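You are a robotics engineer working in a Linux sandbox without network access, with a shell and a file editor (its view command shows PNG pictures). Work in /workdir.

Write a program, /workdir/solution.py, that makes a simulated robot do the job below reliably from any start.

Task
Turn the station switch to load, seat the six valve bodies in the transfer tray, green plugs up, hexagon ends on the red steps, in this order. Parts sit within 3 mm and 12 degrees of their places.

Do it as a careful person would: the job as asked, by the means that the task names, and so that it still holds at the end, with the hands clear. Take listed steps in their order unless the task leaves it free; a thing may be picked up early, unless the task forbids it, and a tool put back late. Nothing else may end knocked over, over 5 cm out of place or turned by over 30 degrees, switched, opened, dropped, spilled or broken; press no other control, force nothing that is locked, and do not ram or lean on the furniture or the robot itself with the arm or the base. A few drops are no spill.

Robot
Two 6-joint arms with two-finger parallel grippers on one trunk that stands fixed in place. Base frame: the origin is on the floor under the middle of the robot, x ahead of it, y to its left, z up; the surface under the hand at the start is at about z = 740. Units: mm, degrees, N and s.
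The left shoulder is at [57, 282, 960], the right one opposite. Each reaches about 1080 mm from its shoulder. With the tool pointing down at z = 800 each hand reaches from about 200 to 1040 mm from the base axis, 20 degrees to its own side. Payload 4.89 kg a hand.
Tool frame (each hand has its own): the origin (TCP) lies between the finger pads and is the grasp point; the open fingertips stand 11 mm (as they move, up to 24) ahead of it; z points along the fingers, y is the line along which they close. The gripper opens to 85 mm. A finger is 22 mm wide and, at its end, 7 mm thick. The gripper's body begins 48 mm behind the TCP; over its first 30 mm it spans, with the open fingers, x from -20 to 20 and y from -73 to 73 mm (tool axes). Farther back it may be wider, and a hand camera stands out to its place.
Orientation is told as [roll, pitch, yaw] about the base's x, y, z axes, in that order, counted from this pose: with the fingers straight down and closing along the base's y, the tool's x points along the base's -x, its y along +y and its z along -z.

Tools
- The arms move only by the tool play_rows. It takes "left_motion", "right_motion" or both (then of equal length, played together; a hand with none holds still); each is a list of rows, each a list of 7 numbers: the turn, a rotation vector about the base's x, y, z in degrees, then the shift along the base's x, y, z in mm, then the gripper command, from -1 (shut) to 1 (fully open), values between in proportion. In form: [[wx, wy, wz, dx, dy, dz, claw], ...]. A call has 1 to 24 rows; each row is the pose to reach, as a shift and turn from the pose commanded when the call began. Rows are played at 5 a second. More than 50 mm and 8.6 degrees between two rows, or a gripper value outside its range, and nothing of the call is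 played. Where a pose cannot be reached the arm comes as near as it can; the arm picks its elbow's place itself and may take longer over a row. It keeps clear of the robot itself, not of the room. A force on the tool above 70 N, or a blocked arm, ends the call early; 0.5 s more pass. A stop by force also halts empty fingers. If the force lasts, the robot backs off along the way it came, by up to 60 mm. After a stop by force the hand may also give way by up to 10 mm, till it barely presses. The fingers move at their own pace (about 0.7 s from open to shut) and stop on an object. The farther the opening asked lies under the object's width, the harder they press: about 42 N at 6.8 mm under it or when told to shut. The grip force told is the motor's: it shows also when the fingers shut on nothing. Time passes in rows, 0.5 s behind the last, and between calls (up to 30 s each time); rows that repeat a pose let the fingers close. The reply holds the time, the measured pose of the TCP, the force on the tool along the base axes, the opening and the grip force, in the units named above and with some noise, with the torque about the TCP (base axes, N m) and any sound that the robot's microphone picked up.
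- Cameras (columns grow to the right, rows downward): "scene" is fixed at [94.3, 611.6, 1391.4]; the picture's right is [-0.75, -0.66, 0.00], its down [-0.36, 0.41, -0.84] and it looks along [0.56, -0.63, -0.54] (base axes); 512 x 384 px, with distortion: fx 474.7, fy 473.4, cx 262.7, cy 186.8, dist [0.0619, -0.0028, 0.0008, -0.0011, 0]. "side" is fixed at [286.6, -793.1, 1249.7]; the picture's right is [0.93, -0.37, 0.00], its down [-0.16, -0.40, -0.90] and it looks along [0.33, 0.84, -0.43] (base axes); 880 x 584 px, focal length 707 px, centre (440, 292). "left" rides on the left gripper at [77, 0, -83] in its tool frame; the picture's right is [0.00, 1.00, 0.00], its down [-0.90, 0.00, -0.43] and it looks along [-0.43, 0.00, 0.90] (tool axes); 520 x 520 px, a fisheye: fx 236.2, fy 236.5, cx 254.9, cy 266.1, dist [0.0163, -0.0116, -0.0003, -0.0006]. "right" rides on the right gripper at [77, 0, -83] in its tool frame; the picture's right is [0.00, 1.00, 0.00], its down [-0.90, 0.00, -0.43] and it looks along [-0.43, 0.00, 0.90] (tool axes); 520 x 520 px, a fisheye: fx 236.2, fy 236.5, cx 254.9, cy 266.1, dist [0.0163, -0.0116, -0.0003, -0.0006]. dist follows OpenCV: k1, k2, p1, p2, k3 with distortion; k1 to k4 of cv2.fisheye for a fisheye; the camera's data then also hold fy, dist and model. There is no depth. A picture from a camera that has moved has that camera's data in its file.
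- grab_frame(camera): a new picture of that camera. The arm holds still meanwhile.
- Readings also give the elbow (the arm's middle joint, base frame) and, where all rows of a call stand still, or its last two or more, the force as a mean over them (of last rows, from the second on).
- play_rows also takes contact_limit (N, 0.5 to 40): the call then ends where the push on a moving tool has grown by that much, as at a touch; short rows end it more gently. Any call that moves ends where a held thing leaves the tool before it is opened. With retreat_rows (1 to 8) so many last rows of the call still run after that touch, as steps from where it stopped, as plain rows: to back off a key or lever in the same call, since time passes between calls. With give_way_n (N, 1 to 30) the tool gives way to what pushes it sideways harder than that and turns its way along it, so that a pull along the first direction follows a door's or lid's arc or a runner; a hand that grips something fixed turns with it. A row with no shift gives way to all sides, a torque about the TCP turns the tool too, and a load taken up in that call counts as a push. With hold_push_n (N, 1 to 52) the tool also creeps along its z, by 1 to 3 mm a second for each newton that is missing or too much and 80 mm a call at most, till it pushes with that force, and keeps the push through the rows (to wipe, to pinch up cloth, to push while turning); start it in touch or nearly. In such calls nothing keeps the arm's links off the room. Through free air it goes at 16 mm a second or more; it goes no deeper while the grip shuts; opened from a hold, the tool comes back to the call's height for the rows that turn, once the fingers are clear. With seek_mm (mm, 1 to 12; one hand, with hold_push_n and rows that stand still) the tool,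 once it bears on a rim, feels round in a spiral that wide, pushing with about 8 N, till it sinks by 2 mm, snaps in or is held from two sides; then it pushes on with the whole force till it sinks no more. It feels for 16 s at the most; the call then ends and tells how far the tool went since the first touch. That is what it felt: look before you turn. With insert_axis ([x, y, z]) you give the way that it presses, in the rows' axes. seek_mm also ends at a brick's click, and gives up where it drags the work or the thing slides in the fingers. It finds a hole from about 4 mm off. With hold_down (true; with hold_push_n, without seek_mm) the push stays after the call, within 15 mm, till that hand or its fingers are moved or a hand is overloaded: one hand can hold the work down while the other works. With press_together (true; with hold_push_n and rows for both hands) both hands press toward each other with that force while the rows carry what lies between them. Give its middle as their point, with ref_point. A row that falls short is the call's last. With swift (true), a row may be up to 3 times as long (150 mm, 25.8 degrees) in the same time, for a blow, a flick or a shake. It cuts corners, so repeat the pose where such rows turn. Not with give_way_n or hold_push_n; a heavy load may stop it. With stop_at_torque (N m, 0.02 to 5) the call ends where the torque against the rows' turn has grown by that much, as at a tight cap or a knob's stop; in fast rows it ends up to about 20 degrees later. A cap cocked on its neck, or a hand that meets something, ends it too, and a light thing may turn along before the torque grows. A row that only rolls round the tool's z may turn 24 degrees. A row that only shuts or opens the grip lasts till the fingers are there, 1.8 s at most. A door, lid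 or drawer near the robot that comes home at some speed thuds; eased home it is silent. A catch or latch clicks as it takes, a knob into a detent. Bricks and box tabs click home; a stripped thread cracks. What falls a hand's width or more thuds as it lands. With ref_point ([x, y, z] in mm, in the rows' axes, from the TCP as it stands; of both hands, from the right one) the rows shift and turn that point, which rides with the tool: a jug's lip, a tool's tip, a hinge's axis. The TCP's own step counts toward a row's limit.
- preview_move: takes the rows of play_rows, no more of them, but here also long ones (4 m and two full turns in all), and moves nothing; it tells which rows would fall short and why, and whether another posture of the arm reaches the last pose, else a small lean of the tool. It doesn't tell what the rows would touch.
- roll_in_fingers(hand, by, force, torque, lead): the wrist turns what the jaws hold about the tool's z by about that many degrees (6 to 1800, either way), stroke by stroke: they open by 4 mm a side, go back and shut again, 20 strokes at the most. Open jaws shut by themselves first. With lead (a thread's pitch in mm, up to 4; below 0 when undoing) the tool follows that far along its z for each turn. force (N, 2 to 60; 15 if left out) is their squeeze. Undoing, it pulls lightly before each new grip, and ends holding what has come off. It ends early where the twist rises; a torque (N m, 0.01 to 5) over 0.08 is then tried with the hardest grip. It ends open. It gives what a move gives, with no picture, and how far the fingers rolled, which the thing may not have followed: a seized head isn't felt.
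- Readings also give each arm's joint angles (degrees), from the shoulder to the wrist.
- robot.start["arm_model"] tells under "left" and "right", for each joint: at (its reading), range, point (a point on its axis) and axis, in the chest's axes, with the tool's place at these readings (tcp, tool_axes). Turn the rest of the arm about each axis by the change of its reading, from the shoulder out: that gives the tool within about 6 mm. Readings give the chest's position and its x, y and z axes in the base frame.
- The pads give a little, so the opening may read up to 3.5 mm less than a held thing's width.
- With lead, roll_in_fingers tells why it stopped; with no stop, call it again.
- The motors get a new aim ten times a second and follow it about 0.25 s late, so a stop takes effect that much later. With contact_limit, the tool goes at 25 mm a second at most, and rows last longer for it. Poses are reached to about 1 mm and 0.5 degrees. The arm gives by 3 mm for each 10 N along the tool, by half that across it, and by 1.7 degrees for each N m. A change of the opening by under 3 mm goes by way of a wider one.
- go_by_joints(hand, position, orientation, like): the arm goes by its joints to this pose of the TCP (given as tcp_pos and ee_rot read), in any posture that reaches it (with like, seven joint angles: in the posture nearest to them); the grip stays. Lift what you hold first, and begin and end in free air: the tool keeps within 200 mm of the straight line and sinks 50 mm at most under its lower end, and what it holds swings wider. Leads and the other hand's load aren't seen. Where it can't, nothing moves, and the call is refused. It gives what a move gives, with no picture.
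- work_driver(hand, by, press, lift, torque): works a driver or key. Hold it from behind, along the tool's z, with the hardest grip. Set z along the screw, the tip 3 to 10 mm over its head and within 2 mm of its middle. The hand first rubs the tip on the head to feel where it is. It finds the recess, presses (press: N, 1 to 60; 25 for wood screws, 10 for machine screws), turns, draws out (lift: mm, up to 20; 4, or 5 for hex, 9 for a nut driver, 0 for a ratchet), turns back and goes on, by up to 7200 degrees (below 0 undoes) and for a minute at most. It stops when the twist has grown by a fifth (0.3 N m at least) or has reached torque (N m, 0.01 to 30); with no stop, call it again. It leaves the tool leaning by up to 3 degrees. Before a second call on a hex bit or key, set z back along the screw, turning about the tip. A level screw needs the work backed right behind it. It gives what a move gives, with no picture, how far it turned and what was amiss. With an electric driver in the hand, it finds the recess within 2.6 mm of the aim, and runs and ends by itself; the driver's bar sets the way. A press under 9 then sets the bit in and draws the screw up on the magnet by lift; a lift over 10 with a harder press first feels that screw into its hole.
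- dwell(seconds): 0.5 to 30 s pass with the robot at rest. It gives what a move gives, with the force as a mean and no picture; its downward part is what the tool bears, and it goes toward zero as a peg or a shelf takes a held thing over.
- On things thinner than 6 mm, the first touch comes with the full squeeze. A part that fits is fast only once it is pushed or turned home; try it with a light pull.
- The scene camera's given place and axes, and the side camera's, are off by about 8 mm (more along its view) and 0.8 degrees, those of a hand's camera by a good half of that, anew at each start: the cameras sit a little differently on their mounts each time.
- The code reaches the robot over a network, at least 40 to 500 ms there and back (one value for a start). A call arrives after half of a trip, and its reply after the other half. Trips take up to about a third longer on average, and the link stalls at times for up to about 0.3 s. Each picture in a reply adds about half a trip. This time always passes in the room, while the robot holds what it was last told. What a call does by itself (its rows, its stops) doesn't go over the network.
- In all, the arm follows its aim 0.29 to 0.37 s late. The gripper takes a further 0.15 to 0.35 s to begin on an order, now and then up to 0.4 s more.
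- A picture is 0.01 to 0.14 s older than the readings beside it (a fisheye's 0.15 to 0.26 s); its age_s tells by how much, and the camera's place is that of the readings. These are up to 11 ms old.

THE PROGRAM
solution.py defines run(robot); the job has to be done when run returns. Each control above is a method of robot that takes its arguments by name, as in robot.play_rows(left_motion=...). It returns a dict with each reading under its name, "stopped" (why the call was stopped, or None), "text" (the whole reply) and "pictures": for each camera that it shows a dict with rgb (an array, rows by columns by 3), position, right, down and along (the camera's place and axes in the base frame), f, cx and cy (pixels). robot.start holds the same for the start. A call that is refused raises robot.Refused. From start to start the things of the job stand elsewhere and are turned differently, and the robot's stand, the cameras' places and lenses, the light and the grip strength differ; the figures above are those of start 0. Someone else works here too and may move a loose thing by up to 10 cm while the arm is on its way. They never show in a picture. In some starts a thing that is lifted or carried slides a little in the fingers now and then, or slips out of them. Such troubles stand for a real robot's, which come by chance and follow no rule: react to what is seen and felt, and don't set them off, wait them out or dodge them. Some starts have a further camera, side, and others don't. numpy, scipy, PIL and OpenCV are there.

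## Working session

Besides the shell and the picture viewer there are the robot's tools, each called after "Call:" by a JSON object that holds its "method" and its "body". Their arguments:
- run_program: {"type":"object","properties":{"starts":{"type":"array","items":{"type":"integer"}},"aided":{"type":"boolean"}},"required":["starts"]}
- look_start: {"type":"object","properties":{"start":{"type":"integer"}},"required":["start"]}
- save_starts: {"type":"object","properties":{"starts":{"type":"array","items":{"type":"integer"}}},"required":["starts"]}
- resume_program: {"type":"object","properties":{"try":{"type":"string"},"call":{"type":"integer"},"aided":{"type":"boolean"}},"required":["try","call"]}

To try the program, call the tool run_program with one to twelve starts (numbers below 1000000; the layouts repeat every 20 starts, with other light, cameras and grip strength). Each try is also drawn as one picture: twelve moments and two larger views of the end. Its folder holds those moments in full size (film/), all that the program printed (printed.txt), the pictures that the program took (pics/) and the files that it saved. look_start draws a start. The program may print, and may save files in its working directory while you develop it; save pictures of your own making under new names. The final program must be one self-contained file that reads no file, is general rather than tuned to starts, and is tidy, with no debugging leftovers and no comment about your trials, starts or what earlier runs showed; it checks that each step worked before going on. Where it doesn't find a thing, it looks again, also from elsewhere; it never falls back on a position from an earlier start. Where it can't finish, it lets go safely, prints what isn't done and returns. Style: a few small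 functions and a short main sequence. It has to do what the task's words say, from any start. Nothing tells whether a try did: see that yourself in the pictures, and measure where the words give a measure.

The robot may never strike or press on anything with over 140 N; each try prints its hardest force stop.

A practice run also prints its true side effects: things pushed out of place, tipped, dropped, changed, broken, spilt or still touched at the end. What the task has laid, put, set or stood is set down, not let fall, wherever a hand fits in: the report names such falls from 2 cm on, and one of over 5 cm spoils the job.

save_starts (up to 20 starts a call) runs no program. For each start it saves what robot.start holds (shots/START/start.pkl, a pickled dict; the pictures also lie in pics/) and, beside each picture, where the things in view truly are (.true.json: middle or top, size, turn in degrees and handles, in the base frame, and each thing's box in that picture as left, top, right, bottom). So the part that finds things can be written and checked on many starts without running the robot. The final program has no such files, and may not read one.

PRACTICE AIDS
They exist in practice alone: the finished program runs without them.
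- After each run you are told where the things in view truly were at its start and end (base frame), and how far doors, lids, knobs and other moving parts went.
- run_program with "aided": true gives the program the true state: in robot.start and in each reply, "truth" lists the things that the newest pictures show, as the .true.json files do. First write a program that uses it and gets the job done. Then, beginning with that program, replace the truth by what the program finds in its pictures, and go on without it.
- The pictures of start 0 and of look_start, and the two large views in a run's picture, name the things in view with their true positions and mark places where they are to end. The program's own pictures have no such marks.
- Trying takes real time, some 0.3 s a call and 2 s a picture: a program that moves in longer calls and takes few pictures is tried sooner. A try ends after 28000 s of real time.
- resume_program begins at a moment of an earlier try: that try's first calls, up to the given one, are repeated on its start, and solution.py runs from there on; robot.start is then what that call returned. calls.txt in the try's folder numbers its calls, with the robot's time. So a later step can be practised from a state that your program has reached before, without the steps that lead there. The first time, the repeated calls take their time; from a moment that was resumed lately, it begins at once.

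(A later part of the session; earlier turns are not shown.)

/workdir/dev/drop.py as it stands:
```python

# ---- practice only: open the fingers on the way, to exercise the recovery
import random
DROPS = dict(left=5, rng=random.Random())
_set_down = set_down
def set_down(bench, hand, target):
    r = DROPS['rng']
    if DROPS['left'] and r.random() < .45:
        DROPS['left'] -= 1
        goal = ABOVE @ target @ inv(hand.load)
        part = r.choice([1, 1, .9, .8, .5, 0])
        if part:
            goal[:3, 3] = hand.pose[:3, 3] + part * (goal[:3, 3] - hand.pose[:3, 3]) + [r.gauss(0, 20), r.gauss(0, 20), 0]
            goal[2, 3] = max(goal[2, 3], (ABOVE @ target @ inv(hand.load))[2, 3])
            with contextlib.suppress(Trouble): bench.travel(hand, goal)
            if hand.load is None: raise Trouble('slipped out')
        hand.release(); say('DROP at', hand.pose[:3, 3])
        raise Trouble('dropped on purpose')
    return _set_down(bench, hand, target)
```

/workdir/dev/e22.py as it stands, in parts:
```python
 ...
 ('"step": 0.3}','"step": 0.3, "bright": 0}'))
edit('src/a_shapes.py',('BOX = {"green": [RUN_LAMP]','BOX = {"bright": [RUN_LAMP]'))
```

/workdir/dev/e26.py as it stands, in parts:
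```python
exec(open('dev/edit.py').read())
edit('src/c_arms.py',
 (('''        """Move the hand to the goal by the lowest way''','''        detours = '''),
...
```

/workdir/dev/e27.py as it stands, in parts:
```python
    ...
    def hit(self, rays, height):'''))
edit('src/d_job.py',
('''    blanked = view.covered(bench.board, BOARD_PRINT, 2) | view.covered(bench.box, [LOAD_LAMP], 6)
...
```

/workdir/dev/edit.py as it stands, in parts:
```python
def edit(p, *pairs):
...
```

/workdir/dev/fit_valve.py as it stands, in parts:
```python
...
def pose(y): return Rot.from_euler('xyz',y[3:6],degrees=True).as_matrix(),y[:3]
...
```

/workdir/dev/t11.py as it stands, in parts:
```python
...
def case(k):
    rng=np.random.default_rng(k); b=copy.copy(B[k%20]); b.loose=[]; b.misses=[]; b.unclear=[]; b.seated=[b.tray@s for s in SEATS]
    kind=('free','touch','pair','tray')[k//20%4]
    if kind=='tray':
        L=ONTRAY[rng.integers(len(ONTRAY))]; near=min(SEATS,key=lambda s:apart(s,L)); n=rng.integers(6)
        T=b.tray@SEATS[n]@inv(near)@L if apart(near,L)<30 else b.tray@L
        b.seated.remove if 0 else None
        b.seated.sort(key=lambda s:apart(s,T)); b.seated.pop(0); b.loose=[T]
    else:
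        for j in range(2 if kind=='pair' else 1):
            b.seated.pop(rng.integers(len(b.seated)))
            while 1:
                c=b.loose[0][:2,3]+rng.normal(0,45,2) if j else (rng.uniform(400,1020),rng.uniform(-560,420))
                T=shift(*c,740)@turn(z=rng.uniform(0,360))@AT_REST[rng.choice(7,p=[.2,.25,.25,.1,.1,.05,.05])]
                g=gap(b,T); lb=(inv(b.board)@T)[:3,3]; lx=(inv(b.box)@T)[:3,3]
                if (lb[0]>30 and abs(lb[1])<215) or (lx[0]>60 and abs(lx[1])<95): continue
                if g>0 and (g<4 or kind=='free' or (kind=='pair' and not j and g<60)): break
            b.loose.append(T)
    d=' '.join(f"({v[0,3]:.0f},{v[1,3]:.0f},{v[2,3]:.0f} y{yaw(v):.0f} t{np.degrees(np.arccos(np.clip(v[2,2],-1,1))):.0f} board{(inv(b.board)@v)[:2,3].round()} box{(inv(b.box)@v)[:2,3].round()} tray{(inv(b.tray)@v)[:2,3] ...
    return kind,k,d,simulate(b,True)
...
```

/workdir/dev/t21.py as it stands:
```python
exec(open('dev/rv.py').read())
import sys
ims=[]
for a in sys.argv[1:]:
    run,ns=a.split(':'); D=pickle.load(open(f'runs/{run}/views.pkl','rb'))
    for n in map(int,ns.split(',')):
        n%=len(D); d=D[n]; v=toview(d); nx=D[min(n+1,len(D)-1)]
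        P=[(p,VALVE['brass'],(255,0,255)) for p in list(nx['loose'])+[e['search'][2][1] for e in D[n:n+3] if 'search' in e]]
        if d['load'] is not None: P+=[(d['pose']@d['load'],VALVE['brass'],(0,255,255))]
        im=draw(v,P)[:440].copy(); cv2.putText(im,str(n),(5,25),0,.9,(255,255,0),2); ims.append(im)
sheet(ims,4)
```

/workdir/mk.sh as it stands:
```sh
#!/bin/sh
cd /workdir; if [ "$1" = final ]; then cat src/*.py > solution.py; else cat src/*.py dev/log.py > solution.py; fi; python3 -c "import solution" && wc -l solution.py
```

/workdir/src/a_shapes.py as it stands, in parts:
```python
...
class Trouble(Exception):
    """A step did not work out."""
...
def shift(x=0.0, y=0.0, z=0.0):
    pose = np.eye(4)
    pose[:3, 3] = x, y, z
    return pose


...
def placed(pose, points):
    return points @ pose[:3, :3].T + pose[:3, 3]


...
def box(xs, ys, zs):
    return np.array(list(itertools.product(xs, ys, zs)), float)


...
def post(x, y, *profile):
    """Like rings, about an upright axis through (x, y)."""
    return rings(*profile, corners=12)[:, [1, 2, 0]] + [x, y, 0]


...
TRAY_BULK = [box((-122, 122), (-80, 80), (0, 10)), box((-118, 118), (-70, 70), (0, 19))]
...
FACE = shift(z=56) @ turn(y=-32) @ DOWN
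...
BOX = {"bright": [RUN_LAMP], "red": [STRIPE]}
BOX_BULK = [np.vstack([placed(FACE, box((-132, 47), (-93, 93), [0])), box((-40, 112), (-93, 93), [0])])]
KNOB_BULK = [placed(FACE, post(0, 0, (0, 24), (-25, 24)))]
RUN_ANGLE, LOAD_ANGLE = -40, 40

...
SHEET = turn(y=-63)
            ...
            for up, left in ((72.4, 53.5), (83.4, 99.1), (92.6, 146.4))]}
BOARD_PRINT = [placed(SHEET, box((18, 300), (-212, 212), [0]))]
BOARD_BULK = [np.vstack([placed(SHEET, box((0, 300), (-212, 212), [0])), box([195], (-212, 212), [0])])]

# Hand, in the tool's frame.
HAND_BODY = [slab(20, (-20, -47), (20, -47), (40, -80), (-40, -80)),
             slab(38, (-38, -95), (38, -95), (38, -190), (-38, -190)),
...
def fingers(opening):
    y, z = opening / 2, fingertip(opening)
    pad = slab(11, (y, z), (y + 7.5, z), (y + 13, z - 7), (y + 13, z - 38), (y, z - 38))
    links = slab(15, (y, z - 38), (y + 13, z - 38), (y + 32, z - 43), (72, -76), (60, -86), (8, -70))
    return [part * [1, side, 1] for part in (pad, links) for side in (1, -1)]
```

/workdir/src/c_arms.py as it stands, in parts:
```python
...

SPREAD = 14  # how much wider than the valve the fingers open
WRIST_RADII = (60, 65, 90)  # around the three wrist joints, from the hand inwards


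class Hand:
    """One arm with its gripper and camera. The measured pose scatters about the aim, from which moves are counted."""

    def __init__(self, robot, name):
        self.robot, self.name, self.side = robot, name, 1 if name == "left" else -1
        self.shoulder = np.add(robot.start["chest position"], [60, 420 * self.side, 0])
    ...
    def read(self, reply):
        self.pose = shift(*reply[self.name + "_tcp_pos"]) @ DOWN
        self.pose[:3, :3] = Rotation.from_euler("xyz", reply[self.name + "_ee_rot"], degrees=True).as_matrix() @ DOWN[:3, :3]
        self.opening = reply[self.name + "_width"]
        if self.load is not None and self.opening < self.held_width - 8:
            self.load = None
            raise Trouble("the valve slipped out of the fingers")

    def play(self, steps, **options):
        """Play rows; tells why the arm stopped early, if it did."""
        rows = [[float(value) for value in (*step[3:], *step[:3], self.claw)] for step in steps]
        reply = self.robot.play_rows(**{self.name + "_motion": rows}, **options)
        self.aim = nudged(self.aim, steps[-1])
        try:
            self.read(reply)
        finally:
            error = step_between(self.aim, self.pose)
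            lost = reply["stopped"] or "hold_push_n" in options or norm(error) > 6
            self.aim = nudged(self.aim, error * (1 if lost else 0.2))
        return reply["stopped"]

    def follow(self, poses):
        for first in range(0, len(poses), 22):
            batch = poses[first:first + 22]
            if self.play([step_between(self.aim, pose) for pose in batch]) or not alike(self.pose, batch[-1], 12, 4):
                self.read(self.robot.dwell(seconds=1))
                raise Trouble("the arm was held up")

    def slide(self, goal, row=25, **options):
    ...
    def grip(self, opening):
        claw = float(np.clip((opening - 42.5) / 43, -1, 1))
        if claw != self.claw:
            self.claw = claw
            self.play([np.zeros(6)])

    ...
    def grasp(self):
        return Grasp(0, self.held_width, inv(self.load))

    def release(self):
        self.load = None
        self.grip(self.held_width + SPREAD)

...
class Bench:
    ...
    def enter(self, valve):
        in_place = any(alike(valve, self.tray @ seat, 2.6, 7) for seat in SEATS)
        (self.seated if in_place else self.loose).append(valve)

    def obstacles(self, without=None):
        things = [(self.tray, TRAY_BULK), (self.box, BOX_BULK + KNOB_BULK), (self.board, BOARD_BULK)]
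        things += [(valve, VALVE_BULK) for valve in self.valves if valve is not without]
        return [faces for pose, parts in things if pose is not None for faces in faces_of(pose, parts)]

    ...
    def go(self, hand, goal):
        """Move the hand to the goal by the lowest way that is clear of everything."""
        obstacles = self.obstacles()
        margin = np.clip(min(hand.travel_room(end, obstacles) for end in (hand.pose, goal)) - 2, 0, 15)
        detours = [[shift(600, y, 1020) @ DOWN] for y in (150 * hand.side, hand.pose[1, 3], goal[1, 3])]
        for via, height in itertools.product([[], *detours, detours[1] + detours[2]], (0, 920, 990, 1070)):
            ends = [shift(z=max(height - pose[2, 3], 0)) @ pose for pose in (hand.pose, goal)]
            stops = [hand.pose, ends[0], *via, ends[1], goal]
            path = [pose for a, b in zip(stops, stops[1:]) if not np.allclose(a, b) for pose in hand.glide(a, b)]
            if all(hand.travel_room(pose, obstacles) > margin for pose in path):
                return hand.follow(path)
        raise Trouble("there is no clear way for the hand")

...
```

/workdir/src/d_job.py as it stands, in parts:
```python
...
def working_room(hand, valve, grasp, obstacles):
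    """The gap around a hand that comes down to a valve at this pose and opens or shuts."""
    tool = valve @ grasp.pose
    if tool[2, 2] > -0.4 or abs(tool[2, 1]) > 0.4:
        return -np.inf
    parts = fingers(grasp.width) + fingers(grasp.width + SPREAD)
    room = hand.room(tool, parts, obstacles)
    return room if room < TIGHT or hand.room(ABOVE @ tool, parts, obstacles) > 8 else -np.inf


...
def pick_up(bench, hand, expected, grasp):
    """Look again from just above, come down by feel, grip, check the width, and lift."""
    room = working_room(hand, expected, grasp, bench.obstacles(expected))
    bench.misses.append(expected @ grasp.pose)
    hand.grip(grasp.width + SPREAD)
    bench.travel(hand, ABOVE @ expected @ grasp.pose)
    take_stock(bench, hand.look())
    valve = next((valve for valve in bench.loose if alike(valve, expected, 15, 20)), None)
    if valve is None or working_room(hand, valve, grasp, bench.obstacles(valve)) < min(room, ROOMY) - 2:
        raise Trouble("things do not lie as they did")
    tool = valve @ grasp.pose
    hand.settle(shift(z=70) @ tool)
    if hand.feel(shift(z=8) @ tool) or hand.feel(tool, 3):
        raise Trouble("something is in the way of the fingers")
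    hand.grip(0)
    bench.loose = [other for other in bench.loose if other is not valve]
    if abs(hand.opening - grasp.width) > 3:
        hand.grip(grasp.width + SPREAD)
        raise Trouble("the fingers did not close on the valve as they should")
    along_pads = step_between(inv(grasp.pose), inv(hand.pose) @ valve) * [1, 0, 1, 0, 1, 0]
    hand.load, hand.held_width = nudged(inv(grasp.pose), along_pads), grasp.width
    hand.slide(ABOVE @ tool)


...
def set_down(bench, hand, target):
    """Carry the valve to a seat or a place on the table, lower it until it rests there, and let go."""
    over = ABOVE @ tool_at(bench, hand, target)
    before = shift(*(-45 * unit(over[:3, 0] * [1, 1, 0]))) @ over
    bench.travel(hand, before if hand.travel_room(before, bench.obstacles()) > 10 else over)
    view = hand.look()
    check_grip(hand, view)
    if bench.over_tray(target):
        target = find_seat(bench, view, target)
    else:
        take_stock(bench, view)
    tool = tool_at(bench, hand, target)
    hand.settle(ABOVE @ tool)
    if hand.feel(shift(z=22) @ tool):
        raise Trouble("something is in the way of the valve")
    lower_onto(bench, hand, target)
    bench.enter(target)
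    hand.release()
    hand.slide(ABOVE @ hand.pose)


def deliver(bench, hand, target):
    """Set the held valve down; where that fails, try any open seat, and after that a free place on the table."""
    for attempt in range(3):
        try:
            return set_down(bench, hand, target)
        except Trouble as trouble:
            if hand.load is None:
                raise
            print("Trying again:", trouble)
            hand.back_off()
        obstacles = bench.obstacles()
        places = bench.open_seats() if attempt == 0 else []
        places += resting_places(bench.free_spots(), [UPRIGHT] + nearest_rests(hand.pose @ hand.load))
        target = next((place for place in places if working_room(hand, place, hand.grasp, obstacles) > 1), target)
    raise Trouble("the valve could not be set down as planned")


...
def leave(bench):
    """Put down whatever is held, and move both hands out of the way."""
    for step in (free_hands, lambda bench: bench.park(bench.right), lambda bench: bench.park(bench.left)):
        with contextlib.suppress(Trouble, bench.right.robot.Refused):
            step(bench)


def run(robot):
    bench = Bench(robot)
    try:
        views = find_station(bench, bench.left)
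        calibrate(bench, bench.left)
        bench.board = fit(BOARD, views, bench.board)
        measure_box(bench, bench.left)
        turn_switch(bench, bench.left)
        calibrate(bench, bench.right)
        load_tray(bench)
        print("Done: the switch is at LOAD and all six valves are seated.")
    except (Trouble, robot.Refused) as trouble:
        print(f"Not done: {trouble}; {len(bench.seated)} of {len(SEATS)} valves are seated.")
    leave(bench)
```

View /workdir/m.png

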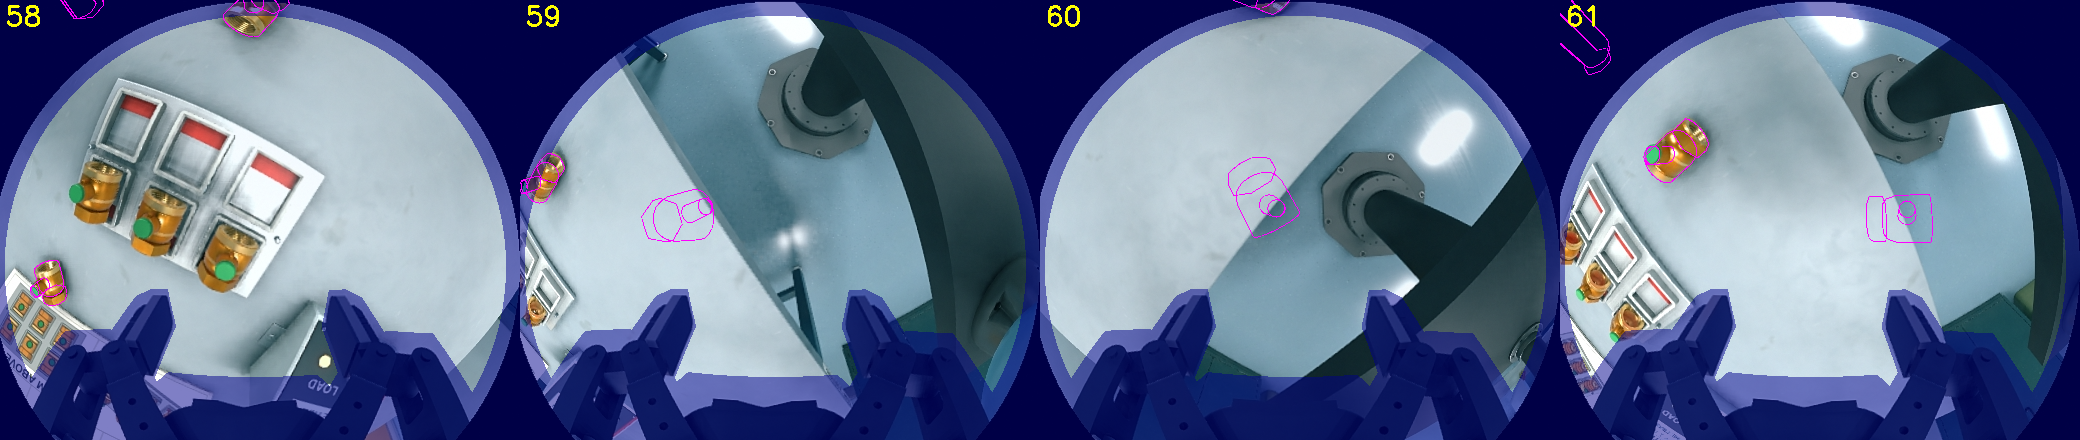

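```bash
cd /workdir && cat > dev/e28.py <<'EOF'
from edit import edit
edit('src/a_shapes.py',
('''BOARD_PRINT = [placed(SHEET, box((18, 300), (-212, 212), [0]))]
''','''BOARD_PRINT = [placed(SHEET @ shift(up, left), box((0, 94), (0, 106), [0]))
               for up in (18, 112, 206) for left in (-212, -106, 0, 106)]
'''),
('''# Hand, in the tool's frame.
''','''# The robot's own trunk and shoulders, in the base frame.
TRUNK_BULK = [box((-200, 130), (-520, 520), (0, 1150))]

# Hand, in the tool's frame.
'''))
edit('src/c_arms.py',
('''SPREAD = 14  # how much wider than the valve the fingers open
WRIST_RADII = (60, 65, 90)  # around the three wrist joints, from the hand inwards

''','''WRIST_RADII = (60, 65, 90)  # around the three wrist joints, from the hand inwards


def opened(width):
    """The opening with which the fingers pass over so wide a part; the widest still fits between two seats."""
    return min(width + 14, 62)

'''),
('''        reply = self.robot.play_rows(**{self.name + "_motion": rows}, **options)
''','''        try:
            reply = self.robot.play_rows(**{self.name + "_motion": rows}, **options)
        except self.robot.Refused as refusal:
            raise Trouble(refusal) from None
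'''),
('''                self.read(self.robot.dwell(seconds=1))
''','''                self.read(self.robot.dwell(seconds=1))
                self.aim = self.pose
'''),
('self.grip(self.held_width + SPREAD)','self.grip(opened(self.held_width))'),
('''        things = [(self.tray, TRAY_BULK), (self.box, BOX_BULK + KNOB_BULK), (self.board, BOARD_BULK)]
''','''        things = [(shift(), TRUNK_BULK), (self.tray, TRAY_BULK), (self.box, BOX_BULK), (self.board, BOARD_BULK)]
'''),
('''for end in (hand.pose, goal)) - 2''','''for end in (hand.aim, goal)) - 2'''),
('''(150 * hand.side, hand.pose[1, 3], goal[1, 3])''','''(150 * hand.side, hand.aim[1, 3], goal[1, 3])'''),
('''for pose in (hand.pose, goal)]
            stops = [hand.pose,''','''for pose in (hand.aim, goal)]
            stops = [hand.aim,'''))
edit('src/a_shapes.py',
('''BOX_BULK = [np.vstack([placed(FACE, box((-132, 47), (-93, 93), [0])), box((-40, 112), (-93, 93), [0])])]
KNOB_BULK = [placed(FACE, post(0, 0, (0, 24), (-25, 24)))]
''','''BOX_BULK = [np.vstack([placed(FACE, box((-132, 47), (-93, 93), [0])), box((-40, 112), (-93, 93), [0])]),
            placed(FACE, post(0, 0, (0, 24), (-25, 24)))]
'''))
edit('src/d_job.py',
('fingers(grasp.width + SPREAD)','fingers(opened(grasp.width))'),
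('hand.grip(grasp.width + SPREAD)','hand.grip(opened(grasp.width))'),
('''    bench.enter(target)
    hand.release()
''','''    hand.release()
    if target[2, 2] > 0.9:
        bench.enter(target)
    else:
        bench.unclear.append(target)
'''),
('contextlib.suppress(Trouble, bench.right.robot.Refused)','contextlib.suppress(Trouble)'),
('except (Trouble, robot.Refused) as trouble','except Trouble as trouble'))
EOF
python3 dev/e28.py && grep -n "SPREAD\|KNOB" src/* dev/log.py dev/t4.py dev/t11.py dev/t12.py; cat dev/t4.py; python3 dev/t21.py 022_start16:54,55,56,57; grep -n "362" runs/022_start16/log.txt | head -3 | cut -c1-200
```

```text
dev/t4.py:27:            h.opening=m.grasp.width+SPREAD; b.travel(h,ABOVE@m.valve@m.grasp.pose)
exec(open('dev/off.py').read())
class FakeRobot: pass
def mkbench(s):
    st=pickle.load(open(f'shots/{s}/start.pkl','rb')); th=things(s)
    r=FakeRobot(); r.start=st; b=Bench(r)
    lf=[t for t in th if 'leaflet' in t['name']]
    v=mkview(st['pictures']['right']); b.board=locate(v,BOARD,range(-30,31,3),0)
    tt=[t for t in th if 'tray' in t['name']][0]; sw=[t for t in th if 'switch' in t['name']][0]
    b.tray=shift(*tt['centre'][:2],740)@turn(z=tt['yaw']); b.box=shift(*sw['pivot'][:2],740)
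    b.loose=[shift(*t['centre'][:2],761)@turn(z=t['yaw']) for t in th if 'valve' in t['name']]
    return b
def simulate(b,look=False):
    o=''; t0=time.time()
    for h in b.hands: h.pose=h.rest; h.load=None; h.follow=lambda path,h=h:setattr(h,'pose',path[-1] if path else h.pose); h.look=lambda:None; h.grip=lambda w,h=h:setattr(h,'opening',w)
    try:
        if look:
            h=b.left if b.loose[0][1,3]>200 else b.right
            for bearing,aside in ((0,80),(70,0),(0,-80)): b.look_at(h,b.loose[0],bearing,aside)
        for k in range(14):
            if not b.loose: break
            m=plan(b)
            if m is None: raise Trouble('no plan')
            h=m.hand
            room=working_room(h,m.valve,m.grasp,b.obstacles(m.valve))
            tilt=np.degrees(np.arccos(np.clip(-(m.valve@m.grasp.pose)[2,2],-1,1)))
            o+=f" |{h.name[0]}{m.grasp.width}/{tilt:.0f} r{room:.0f} {'S' if b.over_tray(m.target) else 'T'}"
            h.opening=m.grasp.width+SPREAD; b.travel(h,ABOVE@m.valve@m.grasp.pose)
            b.loose=[v for v in b.loose if v is not m.valve]; b.seated=[v for v in b.seated if v is not m.valve]; h.load=inv(m.grasp.pose); h.opening=m.grasp.width
            b.travel(h,ABOVE@m.target@m.grasp.pose); h.load=None
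            b.enter(m.target)
        else: o+=' TROUBLE endless'
    except Trouble as e: o+=f' TROUBLE {e}'
    return o+f' {time.time()-t0:.0f}s'
if __name__=='__main__' and len(sys.argv)<2:
  for s in range(20): print(s,simulate(mkbench(s)).replace(' |r42/0 r14 S',' .'))
83:[542s c267 p56] take_stock seated 3 unclear [[362.0, 102.0]] loose (924.2,-130.6,761.0 y-152.7 t0.0) err[-0.8  0.4  0.5] dy-0.7 tt0 (560.6,-271.0,761.0 y-94.1 t0.0) err[0.6 0.  0.5] dy-0.1 tt0 cpu 
87:[569s c282 p59] take_stock seated 3 unclear [[362.0, 102.0]] loose (924.2,-130.6,761.0 y-152.7 t0.0) err[-0.8  0.4  0.5] dy-0.7 tt0 (560.6,-271.0,761.0 y-94.1 t0.0) err[0.6 0.  0.5] dy-0.1 tt0 (520
88:[569s c282 p59] take_stock seated 3 unclear [[362.0, 102.0]] loose (924.2,-130.6,761.0 y-152.7 t0.0) err[-0.8  0.4  0.5] dy-0.7 tt0 (560.6,-271.0,761.0 y-94.1 t0.0) err[0.6 0.  0.5] dy-0.1 tt0 (520
```

View /workdir/m.png

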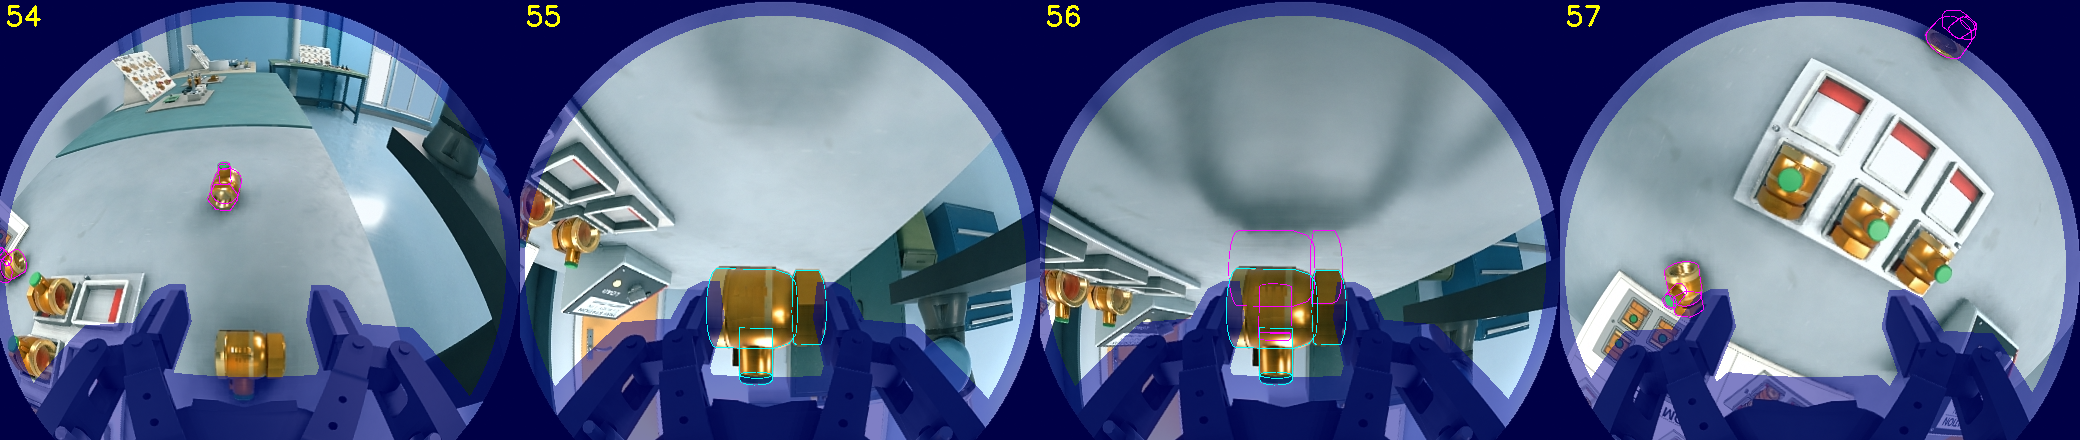

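```bash
cd /workdir && sed -i "s/m.grasp.width+SPREAD/opened(m.grasp.width)/; s/for h in b.hands: h.pose=h.rest; h.load=None; h.follow=lambda path,h=h:setattr(h,'pose',path\[-1\] if path else h.pose)/for h in b.hands: h.pose=h.aim=h.rest; h.load=None; h.follow=lambda path,h=h:h.__dict__.update(pose=path[-1],aim=path[-1]) if path else None/" dev/t4.py && sed -i 's/rng.uniform(400,1020)/rng.uniform(315,1020)/' dev/t11.py && (time python3 dev/t4.py) 2>&1 | tail -26
```

```text
0  . . . . . . 5s
1  . . . . . . 4s
2  . . |l42/0 r14 S . . |r17/35 r44 S 4s
3  . . . . . . 4s
4  . . . . . . 3s
5  . . . . . |r42/14 r11 S 4s
6  . . . . . |r42/14 r13 S 4s
7  . . . . . . 5s
8  . . . . . |r42/28 r13 S 4s
9  . . . . . . 6s
10  . . . . . |r42/14 r13 S 4s
11  . . . . . . 7s
12  . . . . . . 5s
13  . . |l42/0 r14 S . |l42/0 r14 S |r17/35 r34 S 7s
14  . . |l42/0 r14 S . . . 7s
15  . . . . |r42/0 r8 S |r42/14 r10 S 6s
16  . . . . . |r42/14 r13 S 5s
17  . . . . . . 7s
18  . . . . . |r42/14 r13 S 6s
19  . . |r17/35 r33 S . . |r17/35 r44 S 5s

real	1m52.565s
user	1m53.137s
sys	0m1.954s
```

```bash
cd /workdir && time timeout 570 python3 dev/t11.py 240
```

```text
free 60 bad 1 moves 1.78 max s 4
   179 (978,382,761 y46 t60 board[-19. 404.] box[184.  97.] tray[-296. -278.])  TROUBLE no plan 1s
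touch 60 bad 2 moves 1.82 max s 4
   110 (983,119,761 y-66 t60 board[ -4. 240.] box[ 189. -116.] tray[-193. -230.])  TROUBLE no plan 1s
   183 (925,175,767 y-72 t90 board[-48. 173.] box[ 131. -110.] tray[245.  98.])  TROUBLE no plan 1s
pair 60 bad 1 moves 4.1 max s 8
   219 (942,383,761 y-34 t60 board[-55. 406.] box[148.  98.] tray[-263. -291.]) (998,384,761 y76 t112 board[  1. 407.] box[204.  99.] tray[-316. -273.])  TROUBLE no plan 2s
tray 60 bad 0 moves 1.65 max s 5
real	4m37.063s
user	8m38.583s
sys	0m3.176s
```

```bash
cd /workdir && rm -rf runs/00* runs/01[0-3]*/pics && ./mk.sh && cat dev/drop.py >> solution.py
```

```text
1219 solution.py
```

Call:
{"method": "run_program", "body": {"starts": [15,18,19,12,22,53], "aided": true}}

```text
start 15: the program ran to its end; ended at 1273 s after 545 calls; force stops 0; side effects: none; picture: runs/023_start15/film.png
truly, at the start (base frame, mm): station switch middle [638.0, 335.0, 806.0], turned to -40.0 degrees (shut -40.0, open 40.0); transfer tray middle [628.0, 94.0, 751.0], turned -171.0 degrees; plugged valve body middle [476.0, -106.0, 769.0], turned -7.0 degrees; plugged valve body middle [793.0, -213.0, 769.0], turned 93.0 degrees; plugged valve body middle [562.0, -187.0, 769.0], turned -134.0 degrees; plugged valve body middle [740.0, -371.0, 769.0], turned 53.0 degrees; plugged valve body middle [692.0, -136.0, 769.0], turned 141.0 degrees; plugged valve body middle [791.0, -126.0, 769.0], turned 82.0 degrees
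truly, at the end (base frame, mm): station switch middle [638.0, 335.0, 806.0], turned to 39.9 degrees (shut -40.0, open 40.0); transfer tray middle [628.0, 95.0, 751.0], turned -171.0 degrees; plugged valve body middle [699.0, 143.0, 779.0], turned -81.0 degrees; plugged valve body middle [547.0, 120.0, 779.0], turned -81.0 degrees; plugged valve body middle [709.0, 70.0, 779.0], turned 99.0 degrees; plugged valve body middle [622.0, 130.0, 779.0], turned -81.0 degrees; plugged valve body middle [634.0, 59.0, 779.0], turned 99.0 degrees; plugged valve body middle [559.0, 47.0, 779.0], turned 99.0 degrees
truly, parts that move: station switch turns from -40 (shut) to 40 (open) degrees: -40 at the start, -40 to 39.9 on the way, 39.9 at the end
Looking again: dropped on purpose
Looking again: dropped on purpose
Looking again: dropped on purpose
Looking again: dropped on purpose
Looking again: dropped on purpose
Done: the switch is at LOAD and all six valves are seated.

start 18: the program ran to its end; ended at 1051 s after 540 calls; force stops 0; side effects: none; picture: runs/023_start18/film.png
truly, at the start (base frame, mm): station switch middle [688.0, 385.0, 806.0], turned to -40.0 degrees (shut -40.0, open 40.0); transfer tray middle [630.0, 146.0, 751.0], turned 76.0 degrees; plugged valve body middle [590.0, -175.0, 769.0], turned 91.0 degrees; plugged valve body middle [732.0, -117.0, 769.0], turned 162.0 degrees; plugged valve body middle [965.0, -220.0, 769.0], turned 36.0 degrees; plugged valve body middle [830.0, -49.0, 769.0], turned 6.0 degrees; plugged valve body middle [773.0, -221.0, 769.0], turned -33.0 degrees; plugged valve body middle [555.0, -74.0, 769.0], turned 5.0 degrees
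truly, at the end (base frame, mm): station switch middle [688.0, 385.0, 806.0], turned to 40.0 degrees (shut -40.0, open 40.0); transfer tray middle [630.0, 146.0, 751.0], turned 76.0 degrees; plugged valve body middle [683.0, 211.0, 779.0], turned 166.0 degrees; plugged valve body middle [613.0, 229.0, 779.0], turned -14.0 degrees; plugged valve body middle [576.0, 81.0, 779.0], turned -14.0 degrees; plugged valve body middle [594.0, 155.0, 779.0], turned -14.0 degrees; plugged valve body middle [647.0, 64.0, 779.0], turned 166.0 degrees; plugged valve body middle [665.0, 136.0, 779.0], turned 166.0 degrees
truly, parts that move: station switch turns from -40 (shut) to 40 (open) degrees: -40 at the start, -40 to 40 on the way, 40 at the end
Looking again: dropped on purpose
Looking again: dropped on purpose
Looking again: the fingers did not close on the valve as they should
Looking again: dropped on purpose
Trying again: the valve cannot be put where it was meant to go
Looking again: dropped on purpose
Looking again: dropped on purpose
Done: the switch is at LOAD and all six valves are seated.

start 19: the program ran to its end; ended at 2010 s after 949 calls; force stops 0; side effects: none; picture: runs/023_start19/film.png
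truly, at the start (base frame, mm): station switch middle [788.0, 285.0, 806.0], turned to -40.0 degrees (shut -40.0, open 40.0); transfer tray middle [788.0, 23.0, 751.0], turned -161.0 degrees; plugged valve body middle [740.0, -282.0, 769.0], turned -152.0 degrees; plugged valve body middle [654.0, -225.0, 769.0], turned -153.0 degrees; plugged valve body middle [840.0, -303.0, 769.0], turned -152.0 degrees; plugged valve body middle [873.0, -139.0, 769.0], turned 7.0 degrees; plugged valve body middle [771.0, -168.0, 769.0], turned 175.0 degrees; plugged valve body middle [925.0, -214.0, 769.0], turned -167.0 degrees
truly, at the end (base frame, mm): station switch middle [788.0, 285.0, 806.0], turned to 39.9 degrees (shut -40.0, open 40.0); transfer tray middle [788.0, 23.0, 751.0], turned -161.0 degrees; plugged valve body middle [800.0, -11.0, 779.0], turned 109.0 degrees; plugged valve body middle [776.0, 57.0, 779.0], turned -71.0 degrees; plugged valve body middle [704.0, 32.0, 779.0], turned -71.0 degrees; plugged valve body middle [872.0, 14.0, 779.0], turned 109.0 degrees; plugged valve body middle [969.0, 114.0, 758.0], turned -60.0 degrees; plugged valve body middle [728.0, -37.0, 779.0], turned 109.0 degrees
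truly, parts that move: station switch turns from -40 (shut) to 40 (open) degrees: -40 at the start, -40 to 39.9 on the way, 39.9 at the end
Looking again: dropped on purpose
Looking again: things do not lie as they did
Looking again: something is in the way of the fingers
Looking again: things do not lie as they did
Looking again: dropped on purpose
Looking again: things do not lie as they did
Looking again: things do not lie as they did
Trying again: the valve does not come to rest at its place
Trying again: the valve does not come to rest at its place
Looking again: things do not lie as they did
Looking again: dropped on purpose
Looking again: dropped on purpose
Looking again: dropped on purpose
Not done: the other valves were not found or cannot be gripped; 5 of 6 valves are seated.

start 12: the program ran to its end; ended at 1647 s after 633 calls; force stops 0; side effects: none; picture: runs/023_start12/film.png
truly, at the start (base frame, mm): station switch middle [688.0, 235.0, 806.0], turned to -40.0 degrees (shut -40.0, open 40.0); transfer tray middle [646.0, 29.0, 751.0], turned 174.0 degrees; plugged valve body middle [529.0, -233.0, 769.0], turned -42.0 degrees; plugged valve body middle [502.0, -390.0, 769.0], turned -82.0 degrees; plugged valve body middle [816.0, -421.0, 769.0], turned 125.0 degrees; plugged valve body middle [464.0, -53.0, 769.0], turned -104.0 degrees; plugged valve body middle [631.0, -239.0, 769.0], turned 91.0 degrees; plugged valve body middle [596.0, -375.0, 769.0], turned -66.0 degrees
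truly, at the end (base frame, mm): station switch middle [688.0, 235.0, 806.0], turned to 40.0 degrees (shut -40.0, open 40.0); transfer tray middle [646.0, 29.0, 751.0], turned 174.0 degrees; plugged valve body middle [473.0, -204.0, 767.0], turned -150.0 degrees; plugged valve body middle [502.0, -390.0, 769.0], turned -82.0 degrees; plugged valve body middle [724.0, 57.0, 779.0], turned -96.0 degrees; plugged valve body middle [464.0, -53.0, 769.0], turned -104.0 degrees; plugged valve body middle [631.0, -239.0, 769.0], turned 91.0 degrees; plugged valve body middle [573.0, -440.0, 769.0], turned -59.0 degrees
truly, parts that move: station switch turns from -40 (shut) to 40 (open) degrees: -40 at the start, -40 to 40 on the way, 40 at the end
Looking again: dropped on purpose
Looking again: dropped on purpose
Looking again: the arm was held up
Looking again: the arm was held up
Looking again: the arm was held up
Looking again: the arm was held up
Looking again: the arm was held up
Looking again: the arm was held up
Looking again: the arm was held up
Looking again: the arm was held up
Looking again: the arm was held up
Looking again: the arm was held up
Looking again: the arm was held up
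Looking again: the arm was held up
Looking again: the arm was held up
Looking again: the arm was held up
Looking again: the arm was held up
Looking again: the arm was held up
Looking again: the arm was held up
Looking again: the arm was held up
Looking again: the arm was held up
Looking again: the arm was held up
Looking again: the arm was held up
Looking again: the arm was held up
Looking again: the arm was held up
Looking again: the arm was held up
Looking again: the arm was held up
Looking again: the arm was held up
Looking again: the arm was held up
Looking again: the arm was held up
Looking again: the arm was held up
Looking again: the arm was held up
Looking again: the arm was held up
Looking again: the arm was held up
Looking again: the arm was held up
Looking again: the arm was held up
Looking again: the arm was held up
Looking again: the arm was held up
Looking again: the arm was held up
Looking again: the arm was held up
Looking again: the arm was held up
Looking again: the arm was held up
Looking again: the arm was held up
Looking again: the arm was held up
Looking again: the arm was held up
Looking again: the arm was held up
Looking again: the arm was held up
Looking again: the arm was held up
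Not done: too many attempts failed; 1 of 6 valves are seated.

start 22: the program ran to its end; ended at 861 s after 425 calls; force stops 0; side effects: none; picture: runs/023_start22/film.png
truly, at the start (base frame, mm): station switch middle [788.0, 385.0, 806.0], turned to -40.0 degrees (shut -40.0, open 40.0); transfer tray middle [623.0, 244.0, 751.0], turned 138.0 degrees; plugged valve body middle [780.0, -148.0, 769.0], turned -55.0 degrees; plugged valve body middle [703.0, 4.0, 769.0], turned -4.0 degrees; plugged valve body middle [680.0, -122.0, 769.0], turned -149.0 degrees; plugged valve body middle [620.0, -282.0, 769.0], turned 15.0 degrees; plugged valve body middle [874.0, -230.0, 769.0], turned 139.0 degrees; plugged valve body middle [922.0, -84.0, 769.0], turned -75.0 degrees
truly, at the end (base frame, mm): station switch middle [788.0, 385.0, 806.0], turned to 40.0 degrees (shut -40.0, open 40.0); transfer tray middle [623.0, 244.0, 751.0], turned 138.0 degrees; plugged valve body middle [704.0, 220.0, 779.0], turned -132.0 degrees; plugged valve body middle [599.0, 217.0, 779.0], turned 48.0 degrees; plugged valve body middle [648.0, 272.0, 779.0], turned -132.0 degrees; plugged valve body middle [590.0, 322.0, 779.0], turned -132.0 degrees; plugged valve body middle [542.0, 267.0, 779.0], turned 48.0 degrees; plugged valve body middle [655.0, 166.0, 779.0], turned 48.0 degrees
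truly, parts that move: station switch turns from -40 (shut) to 40 (open) degrees: -40 at the start, -40 to 40 on the way, 40 at the end
Looking again: dropped on purpose
Looking again: dropped on purpose
Looking again: dropped on purpose
Looking again: dropped on purpose
Looking again: dropped on purpose
Done: the switch is at LOAD and all six valves are seated.

start 53: the program ran to its end; ended at 1786 s after 712 calls; force stops 0; side effects: none; picture: runs/023_start53/film.png
truly, at the start (base frame, mm): station switch middle [738.0, 385.0, 806.0], turned to -40.0 degrees (shut -40.0, open 40.0); transfer tray middle [801.0, 68.0, 751.0], turned -86.0 degrees; plugged valve body middle [867.0, -260.0, 769.0], turned 71.0 degrees; plugged valve body middle [790.0, -217.0, 769.0], turned -119.0 degrees; plugged valve body middle [641.0, -279.0, 769.0], turned -32.0 degrees; plugged valve body middle [654.0, 10.0, 769.0], turned 98.0 degrees; plugged valve body middle [855.0, -120.0, 769.0], turned 33.0 degrees; plugged valve body middle [703.0, -191.0, 769.0], turned -135.0 degrees
truly, at the end (base frame, mm): station switch middle [738.0, 385.0, 806.0], turned to 40.0 degrees (shut -40.0, open 40.0); transfer tray middle [801.0, 68.0, 751.0], turned -86.0 degrees; plugged valve body middle [842.0, -6.0, 779.0], turned -176.0 degrees; plugged valve body middle [760.0, 142.0, 779.0], turned 3.0 degrees; plugged valve body middle [770.0, -11.0, 779.0], turned 4.0 degrees; plugged valve body middle [833.0, 145.0, 779.0], turned -177.0 degrees; plugged valve body middle [765.0, 66.0, 779.0], turned 3.0 degrees; plugged valve body middle [837.0, 70.0, 779.0], turned -176.0 degrees
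truly, parts that move: station switch turns from -40 (shut) to 40 (open) degrees: -40 at the start, -40 to 40 on the way, 40 at the end
Looking again: the valve slipped out of the fingers
Looking again: dropped on purpose
Looking again: dropped on purpose
Looking again: the valve slipped out of the fingers
Looking again: dropped on purpose
Looking again: dropped on purpose
Looking again: dropped on purpose
Trying again: the valve cannot be put where it was meant to go
Trying again: the valve cannot be put where it was meant to go
Done: the switch is at LOAD and all six valves are seated.
```

```bash
cd /workdir; grep -v take_stock runs/023_start12/log.txt | sed -n '1,34p' | cut -c1-200; grep HELDUP runs/023_start12/log.txt | sed -n '1p;2p;3p;20p' | sed 's/time:.*right_tcp/right_tcp/' | cut -c1-700
```

```text
[7s c5 p1] find_station tray (642.9,25.7,740.0 y173.7 t0.0) true [646.0, 29.0] 174.0 box (690.9,234.6,740.0 y-0.0 t0.0) board (840.8,-67.4,740.0 y2.3 t0.0) cpu 1.4
[34s c17 p5] calibrate left mount [ 74.5   2.7 -76.8] tray (645.9,29.4,740.0 y173.7 t0.0) true [646.0, 29.0] 174.0 cpu 5.5
[59s c25 p6]     play_rows   ['heard: click, click'] [674.1, 236.6, 824.9] F [-3.7, 5.8, -0.2] w 8.9 19.0
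[70s c31 p7] turn_switch box (692.9,234.5,740.0 y0.0 t0.0) cpu 0.3
[104s c46 p11] calibrate right mount [ 78.    4.4 -79.2] tray (645.8,29.3,740.0 y173.6 t0.0) true [646.0, 29.0] 174.0 cpu 6.2
[118s c52 p13] check_tray tray (645.8,29.3,740.0 y173.6 t0.0) true [646.0, 29.0] 174.0 seated  n0 cpu 3.0
[125s c55 p14] plan right valve (813.9,-421.1,761.0 y124.7 t0.0) grasp w42 x9 cost-1 tilt0 -> (725.3,57.1,771.0 y-96.4 t0.0) cpu 1.5
[150s c64 p15] pick_up width 42.1 cpu 0.8
[152s c65 p15]     play_rows   ['heard: thud'] [813.1, -413.7, 861.6] F [0.5, 0.3, -0.2] w 55.6 0.0
[152s c65 p15] DROP at [ 813.1 -413.7  861.6]
[164s c72 p17] check_tray tray (646.0,29.2,740.0 y173.6 t0.0) true [646.0, 29.0] 174.0 seated  n0 cpu 2.9
[188s c84 p21] any_valve_near at [ 731.3 -297.8] score 0.68 (718.5,-288.1,766.9 y11.2 t90.3) err[-0.2  0.2 -0.1] dy80.2 tt90 each [0.82, 0.7, 0.5] cpu 10.6
[188s c84 p21] plan right valve (718.5,-288.1,766.9 y11.2 t90.3) grasp w42 x11 cost2 tilt62 -> (725.4,57.2,771.0 y-96.4 t0.0) cpu 0.3
[220s c93 p22] pick_up width 42.2 cpu 1.0
[229s c97 p23] check_grip fit [-0.3  0.  -0.1  0.  -1.1  0. ] 0.77 w42.2 change [0. 0. 0. 0. 0. 0.] like 0.75 err[ 0.2  0.2 -1.6] dy-0.6 tt1 cpu 0.2
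[237s c101 p24] check_grip fit [-0.3 -0.  -0.6  0.  -1.9 -0. ] 0.80 w42.2 change [0. 0. 0. 0. 0. 0.] like 0.73 err[ 0.4 -0.1 -1.6] dy-0.1 tt1 cpu 0.2
[244s c103 p24]     press [ 0.9 -0.4 -1.2  0.2 -0.1  0.1] w 42.2
[248s c105 p24] set_down tray (645.9,30.2,740.0 y173.7 t0.0) true [646.0, 29.0] 174.0 cpu 1.8
[260s c112 p26] check_tray tray (645.7,29.4,740.0 y173.6 t0.0) true [646.0, 29.0] 174.0 seated [ 0.4 -1.2 -0.1 -0.6  0.2  1.3] n1 cpu 4.1
[260s c112 p26] plan right valve (528.9,-232.6,761.0 y-42.1 t0.0) grasp w42 x9 cost-1 tilt0 -> (649.8,65.8,771.0 y-96.4 t0.0) cpu 2.1
[285s c121 p27] pick_up width 42.0 cpu 0.9
[287s c122 p27] DROP at [ 535.1 -239.3  861.8]
[299s c129 p29] check_tray tray (645.7,29.2,740.0 y173.6 t0.0) true [646.0, 29.0] 174.0 seated [ 0.1 -0.8 -1.  -0.7  0.1  1.3] n1 cpu 3.6
[324s c141 p33] any_valve_near at [ 648.  -364.1] score 0.69 (640.7,-350.9,766.4 y-12.5 t88.2) err[-0.7 -0.3 -0.3] dy-148.5 tt90 each [0.85, 0.69, 0.54] cpu 10.4
[324s c141 p33] plan right valve (640.7,-350.9,766.4 y-12.5 t88.2) grasp w42 x27 cost13 tilt66 -> (480.0,-200.0,767.0 y30.0 t90.0) cpu 1.9
[357s c150 p34] pick_up width 42.6 cpu 0.6
[362s c153 p35] check_grip fit [ 2.7 -0.  -2.  -0.   1.4 -0. ] 0.78 w42.6 change [0. 0. 0. 0. 0. 0.] like 0.59 err[-0.2 -0.4 -0.4] dy21.1 tt92 cpu 0.2
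[371s c157 p36] check_grip fit [ 3.2 -0.  -1.9 -0.   3.2  0. ] 0.81 w42.6 change [ 3.2 -0.  -1.9 -0.   3.2  0. ] like 0.81 err[-0.6 -0.3  2.7] dy-115.8 tt92 cpu 0.1
[377s c159 p36]     press (480.1,-200.3,771.3 y125.9 t90.0) w 42.6
[382s c161 p36] set_down tray (645.7,29.2,740.0 y173.6 t0.0) true [646.0, 29.0] 174.0 cpu 1.6
[395s c168 p38] check_tray tray (645.6,29.2,740.0 y173.6 t0.0) true [646.0, 29.0] 174.0 seated [ 0.3 -1.  -0.4 -0.6  0.   1.2] n1 cpu 3.7
[414s c177 p41] any_valve_near at [ 480. -200.] score 0.70 (480.5,-200.0,766.7 y124.3 t90.1) err[ 0.1 -0.2 -0.3] dy-85.7 tt90 each [0.84, 0.78, 0.48] cpu 9.8
[414s c177 p41] plan left valve (480.5,-200.0,766.7 y124.3 t90.1) grasp w42 x11 cost3 tilt62 -> (649.7,65.6,771.0 y-96.4 t0.0) cpu 0.4
[440s c182 p41] HELDUP left [ 461.9 -160.5  883. ] miss [-3.5 47.7 13.2 -6.9 -0.2  3.4] 30 roll 81 stretch 606 time: 438.3 | left_tcp_pos: [461.9, -160.7, 882.9] | left_ee_rot: [13.1, 58.0, -135.5] | 
[440s c182 p41] HELDUP left [ 461.9 -160.5  883. ] miss [-3.5 47.7 13.2 -6.9 -0.2  3.4] 30 roll 81 stretch 606 right_tcp_pos: [421.1, -559.1, 1099.0] | right_ee_rot: [-0.2, -0.2, 0.1] | right_ft_force: [-0.3, -0.2, -0.7] | right_torque: [0.03, -0.01, 0.02] | right_width: 84.8 | right_grip_force: 0.0 | right_joint angles: [-41.3, -17.7, 0.0, 111.3, 93.9, 90.0, -41.4] | right_elbow: [-32.4, -328.6,
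[467s c192 p43] HELDUP left [ 474.6 -199.9  871.2] miss [ 9.2  8.3  1.4 -4.7 -0.7  2.4] 22 roll 81 stretch 648 right_tcp_pos: [421.0, -559.2, 1098.9] | right_ee_rot: [-0.2, -0.2, 0.1] | right_ft_force: [0.6, -0.2, -1.1] | right_torque: [0.01, 0.03, -0.01] | right_width: 84.8 | right_grip_force: 0.0 | right_joint angles: [-41.4, -17.7, 0.0, 111.3, 93.9, 90.0, -41.4] | right_elbow: [-32.4, -328.6, 
[493s c202 p45] HELDUP left [ 474.9 -198.5  869.9] miss [ 9.5  9.7  0.1 -4.8 -0.6  2.7] 22 roll 81 stretch 647 right_tcp_pos: [421.0, -559.3, 1098.8] | right_ee_rot: [-0.2, -0.2, 0.1] | right_ft_force: [-0.2, 0.3, -0.6] | right_torque: [-0.01, 0.01, -0.01] | right_width: 84.8 | right_grip_force: 0.1 | right_joint angles: [-41.4, -17.7, 0.0, 111.3, 93.9, 90.0, -41.4] | right_elbow: [-32.4, -328
[937s c372 p79] HELDUP left [ 451.9 -211.3  870.4] miss [13.4 12.4  2.  -5.5 -0.4  3.6] 21 roll 80 stretch 649 right_tcp_pos: [421.0, -559.3, 1098.9] | right_ee_rot: [-0.2, -0.2, 0.1] | right_ft_force: [-0.2, -0.2, -0.9] | right_torque: [-0.02, -0.03, 0.0] | right_width: 84.8 | right_grip_force: 0.1 | right_joint angles: [-41.4, -17.7, 0.0, 111.3, 93.9, 90.0, -41.4] | right_elbow: [-32.4, -328.6,
```

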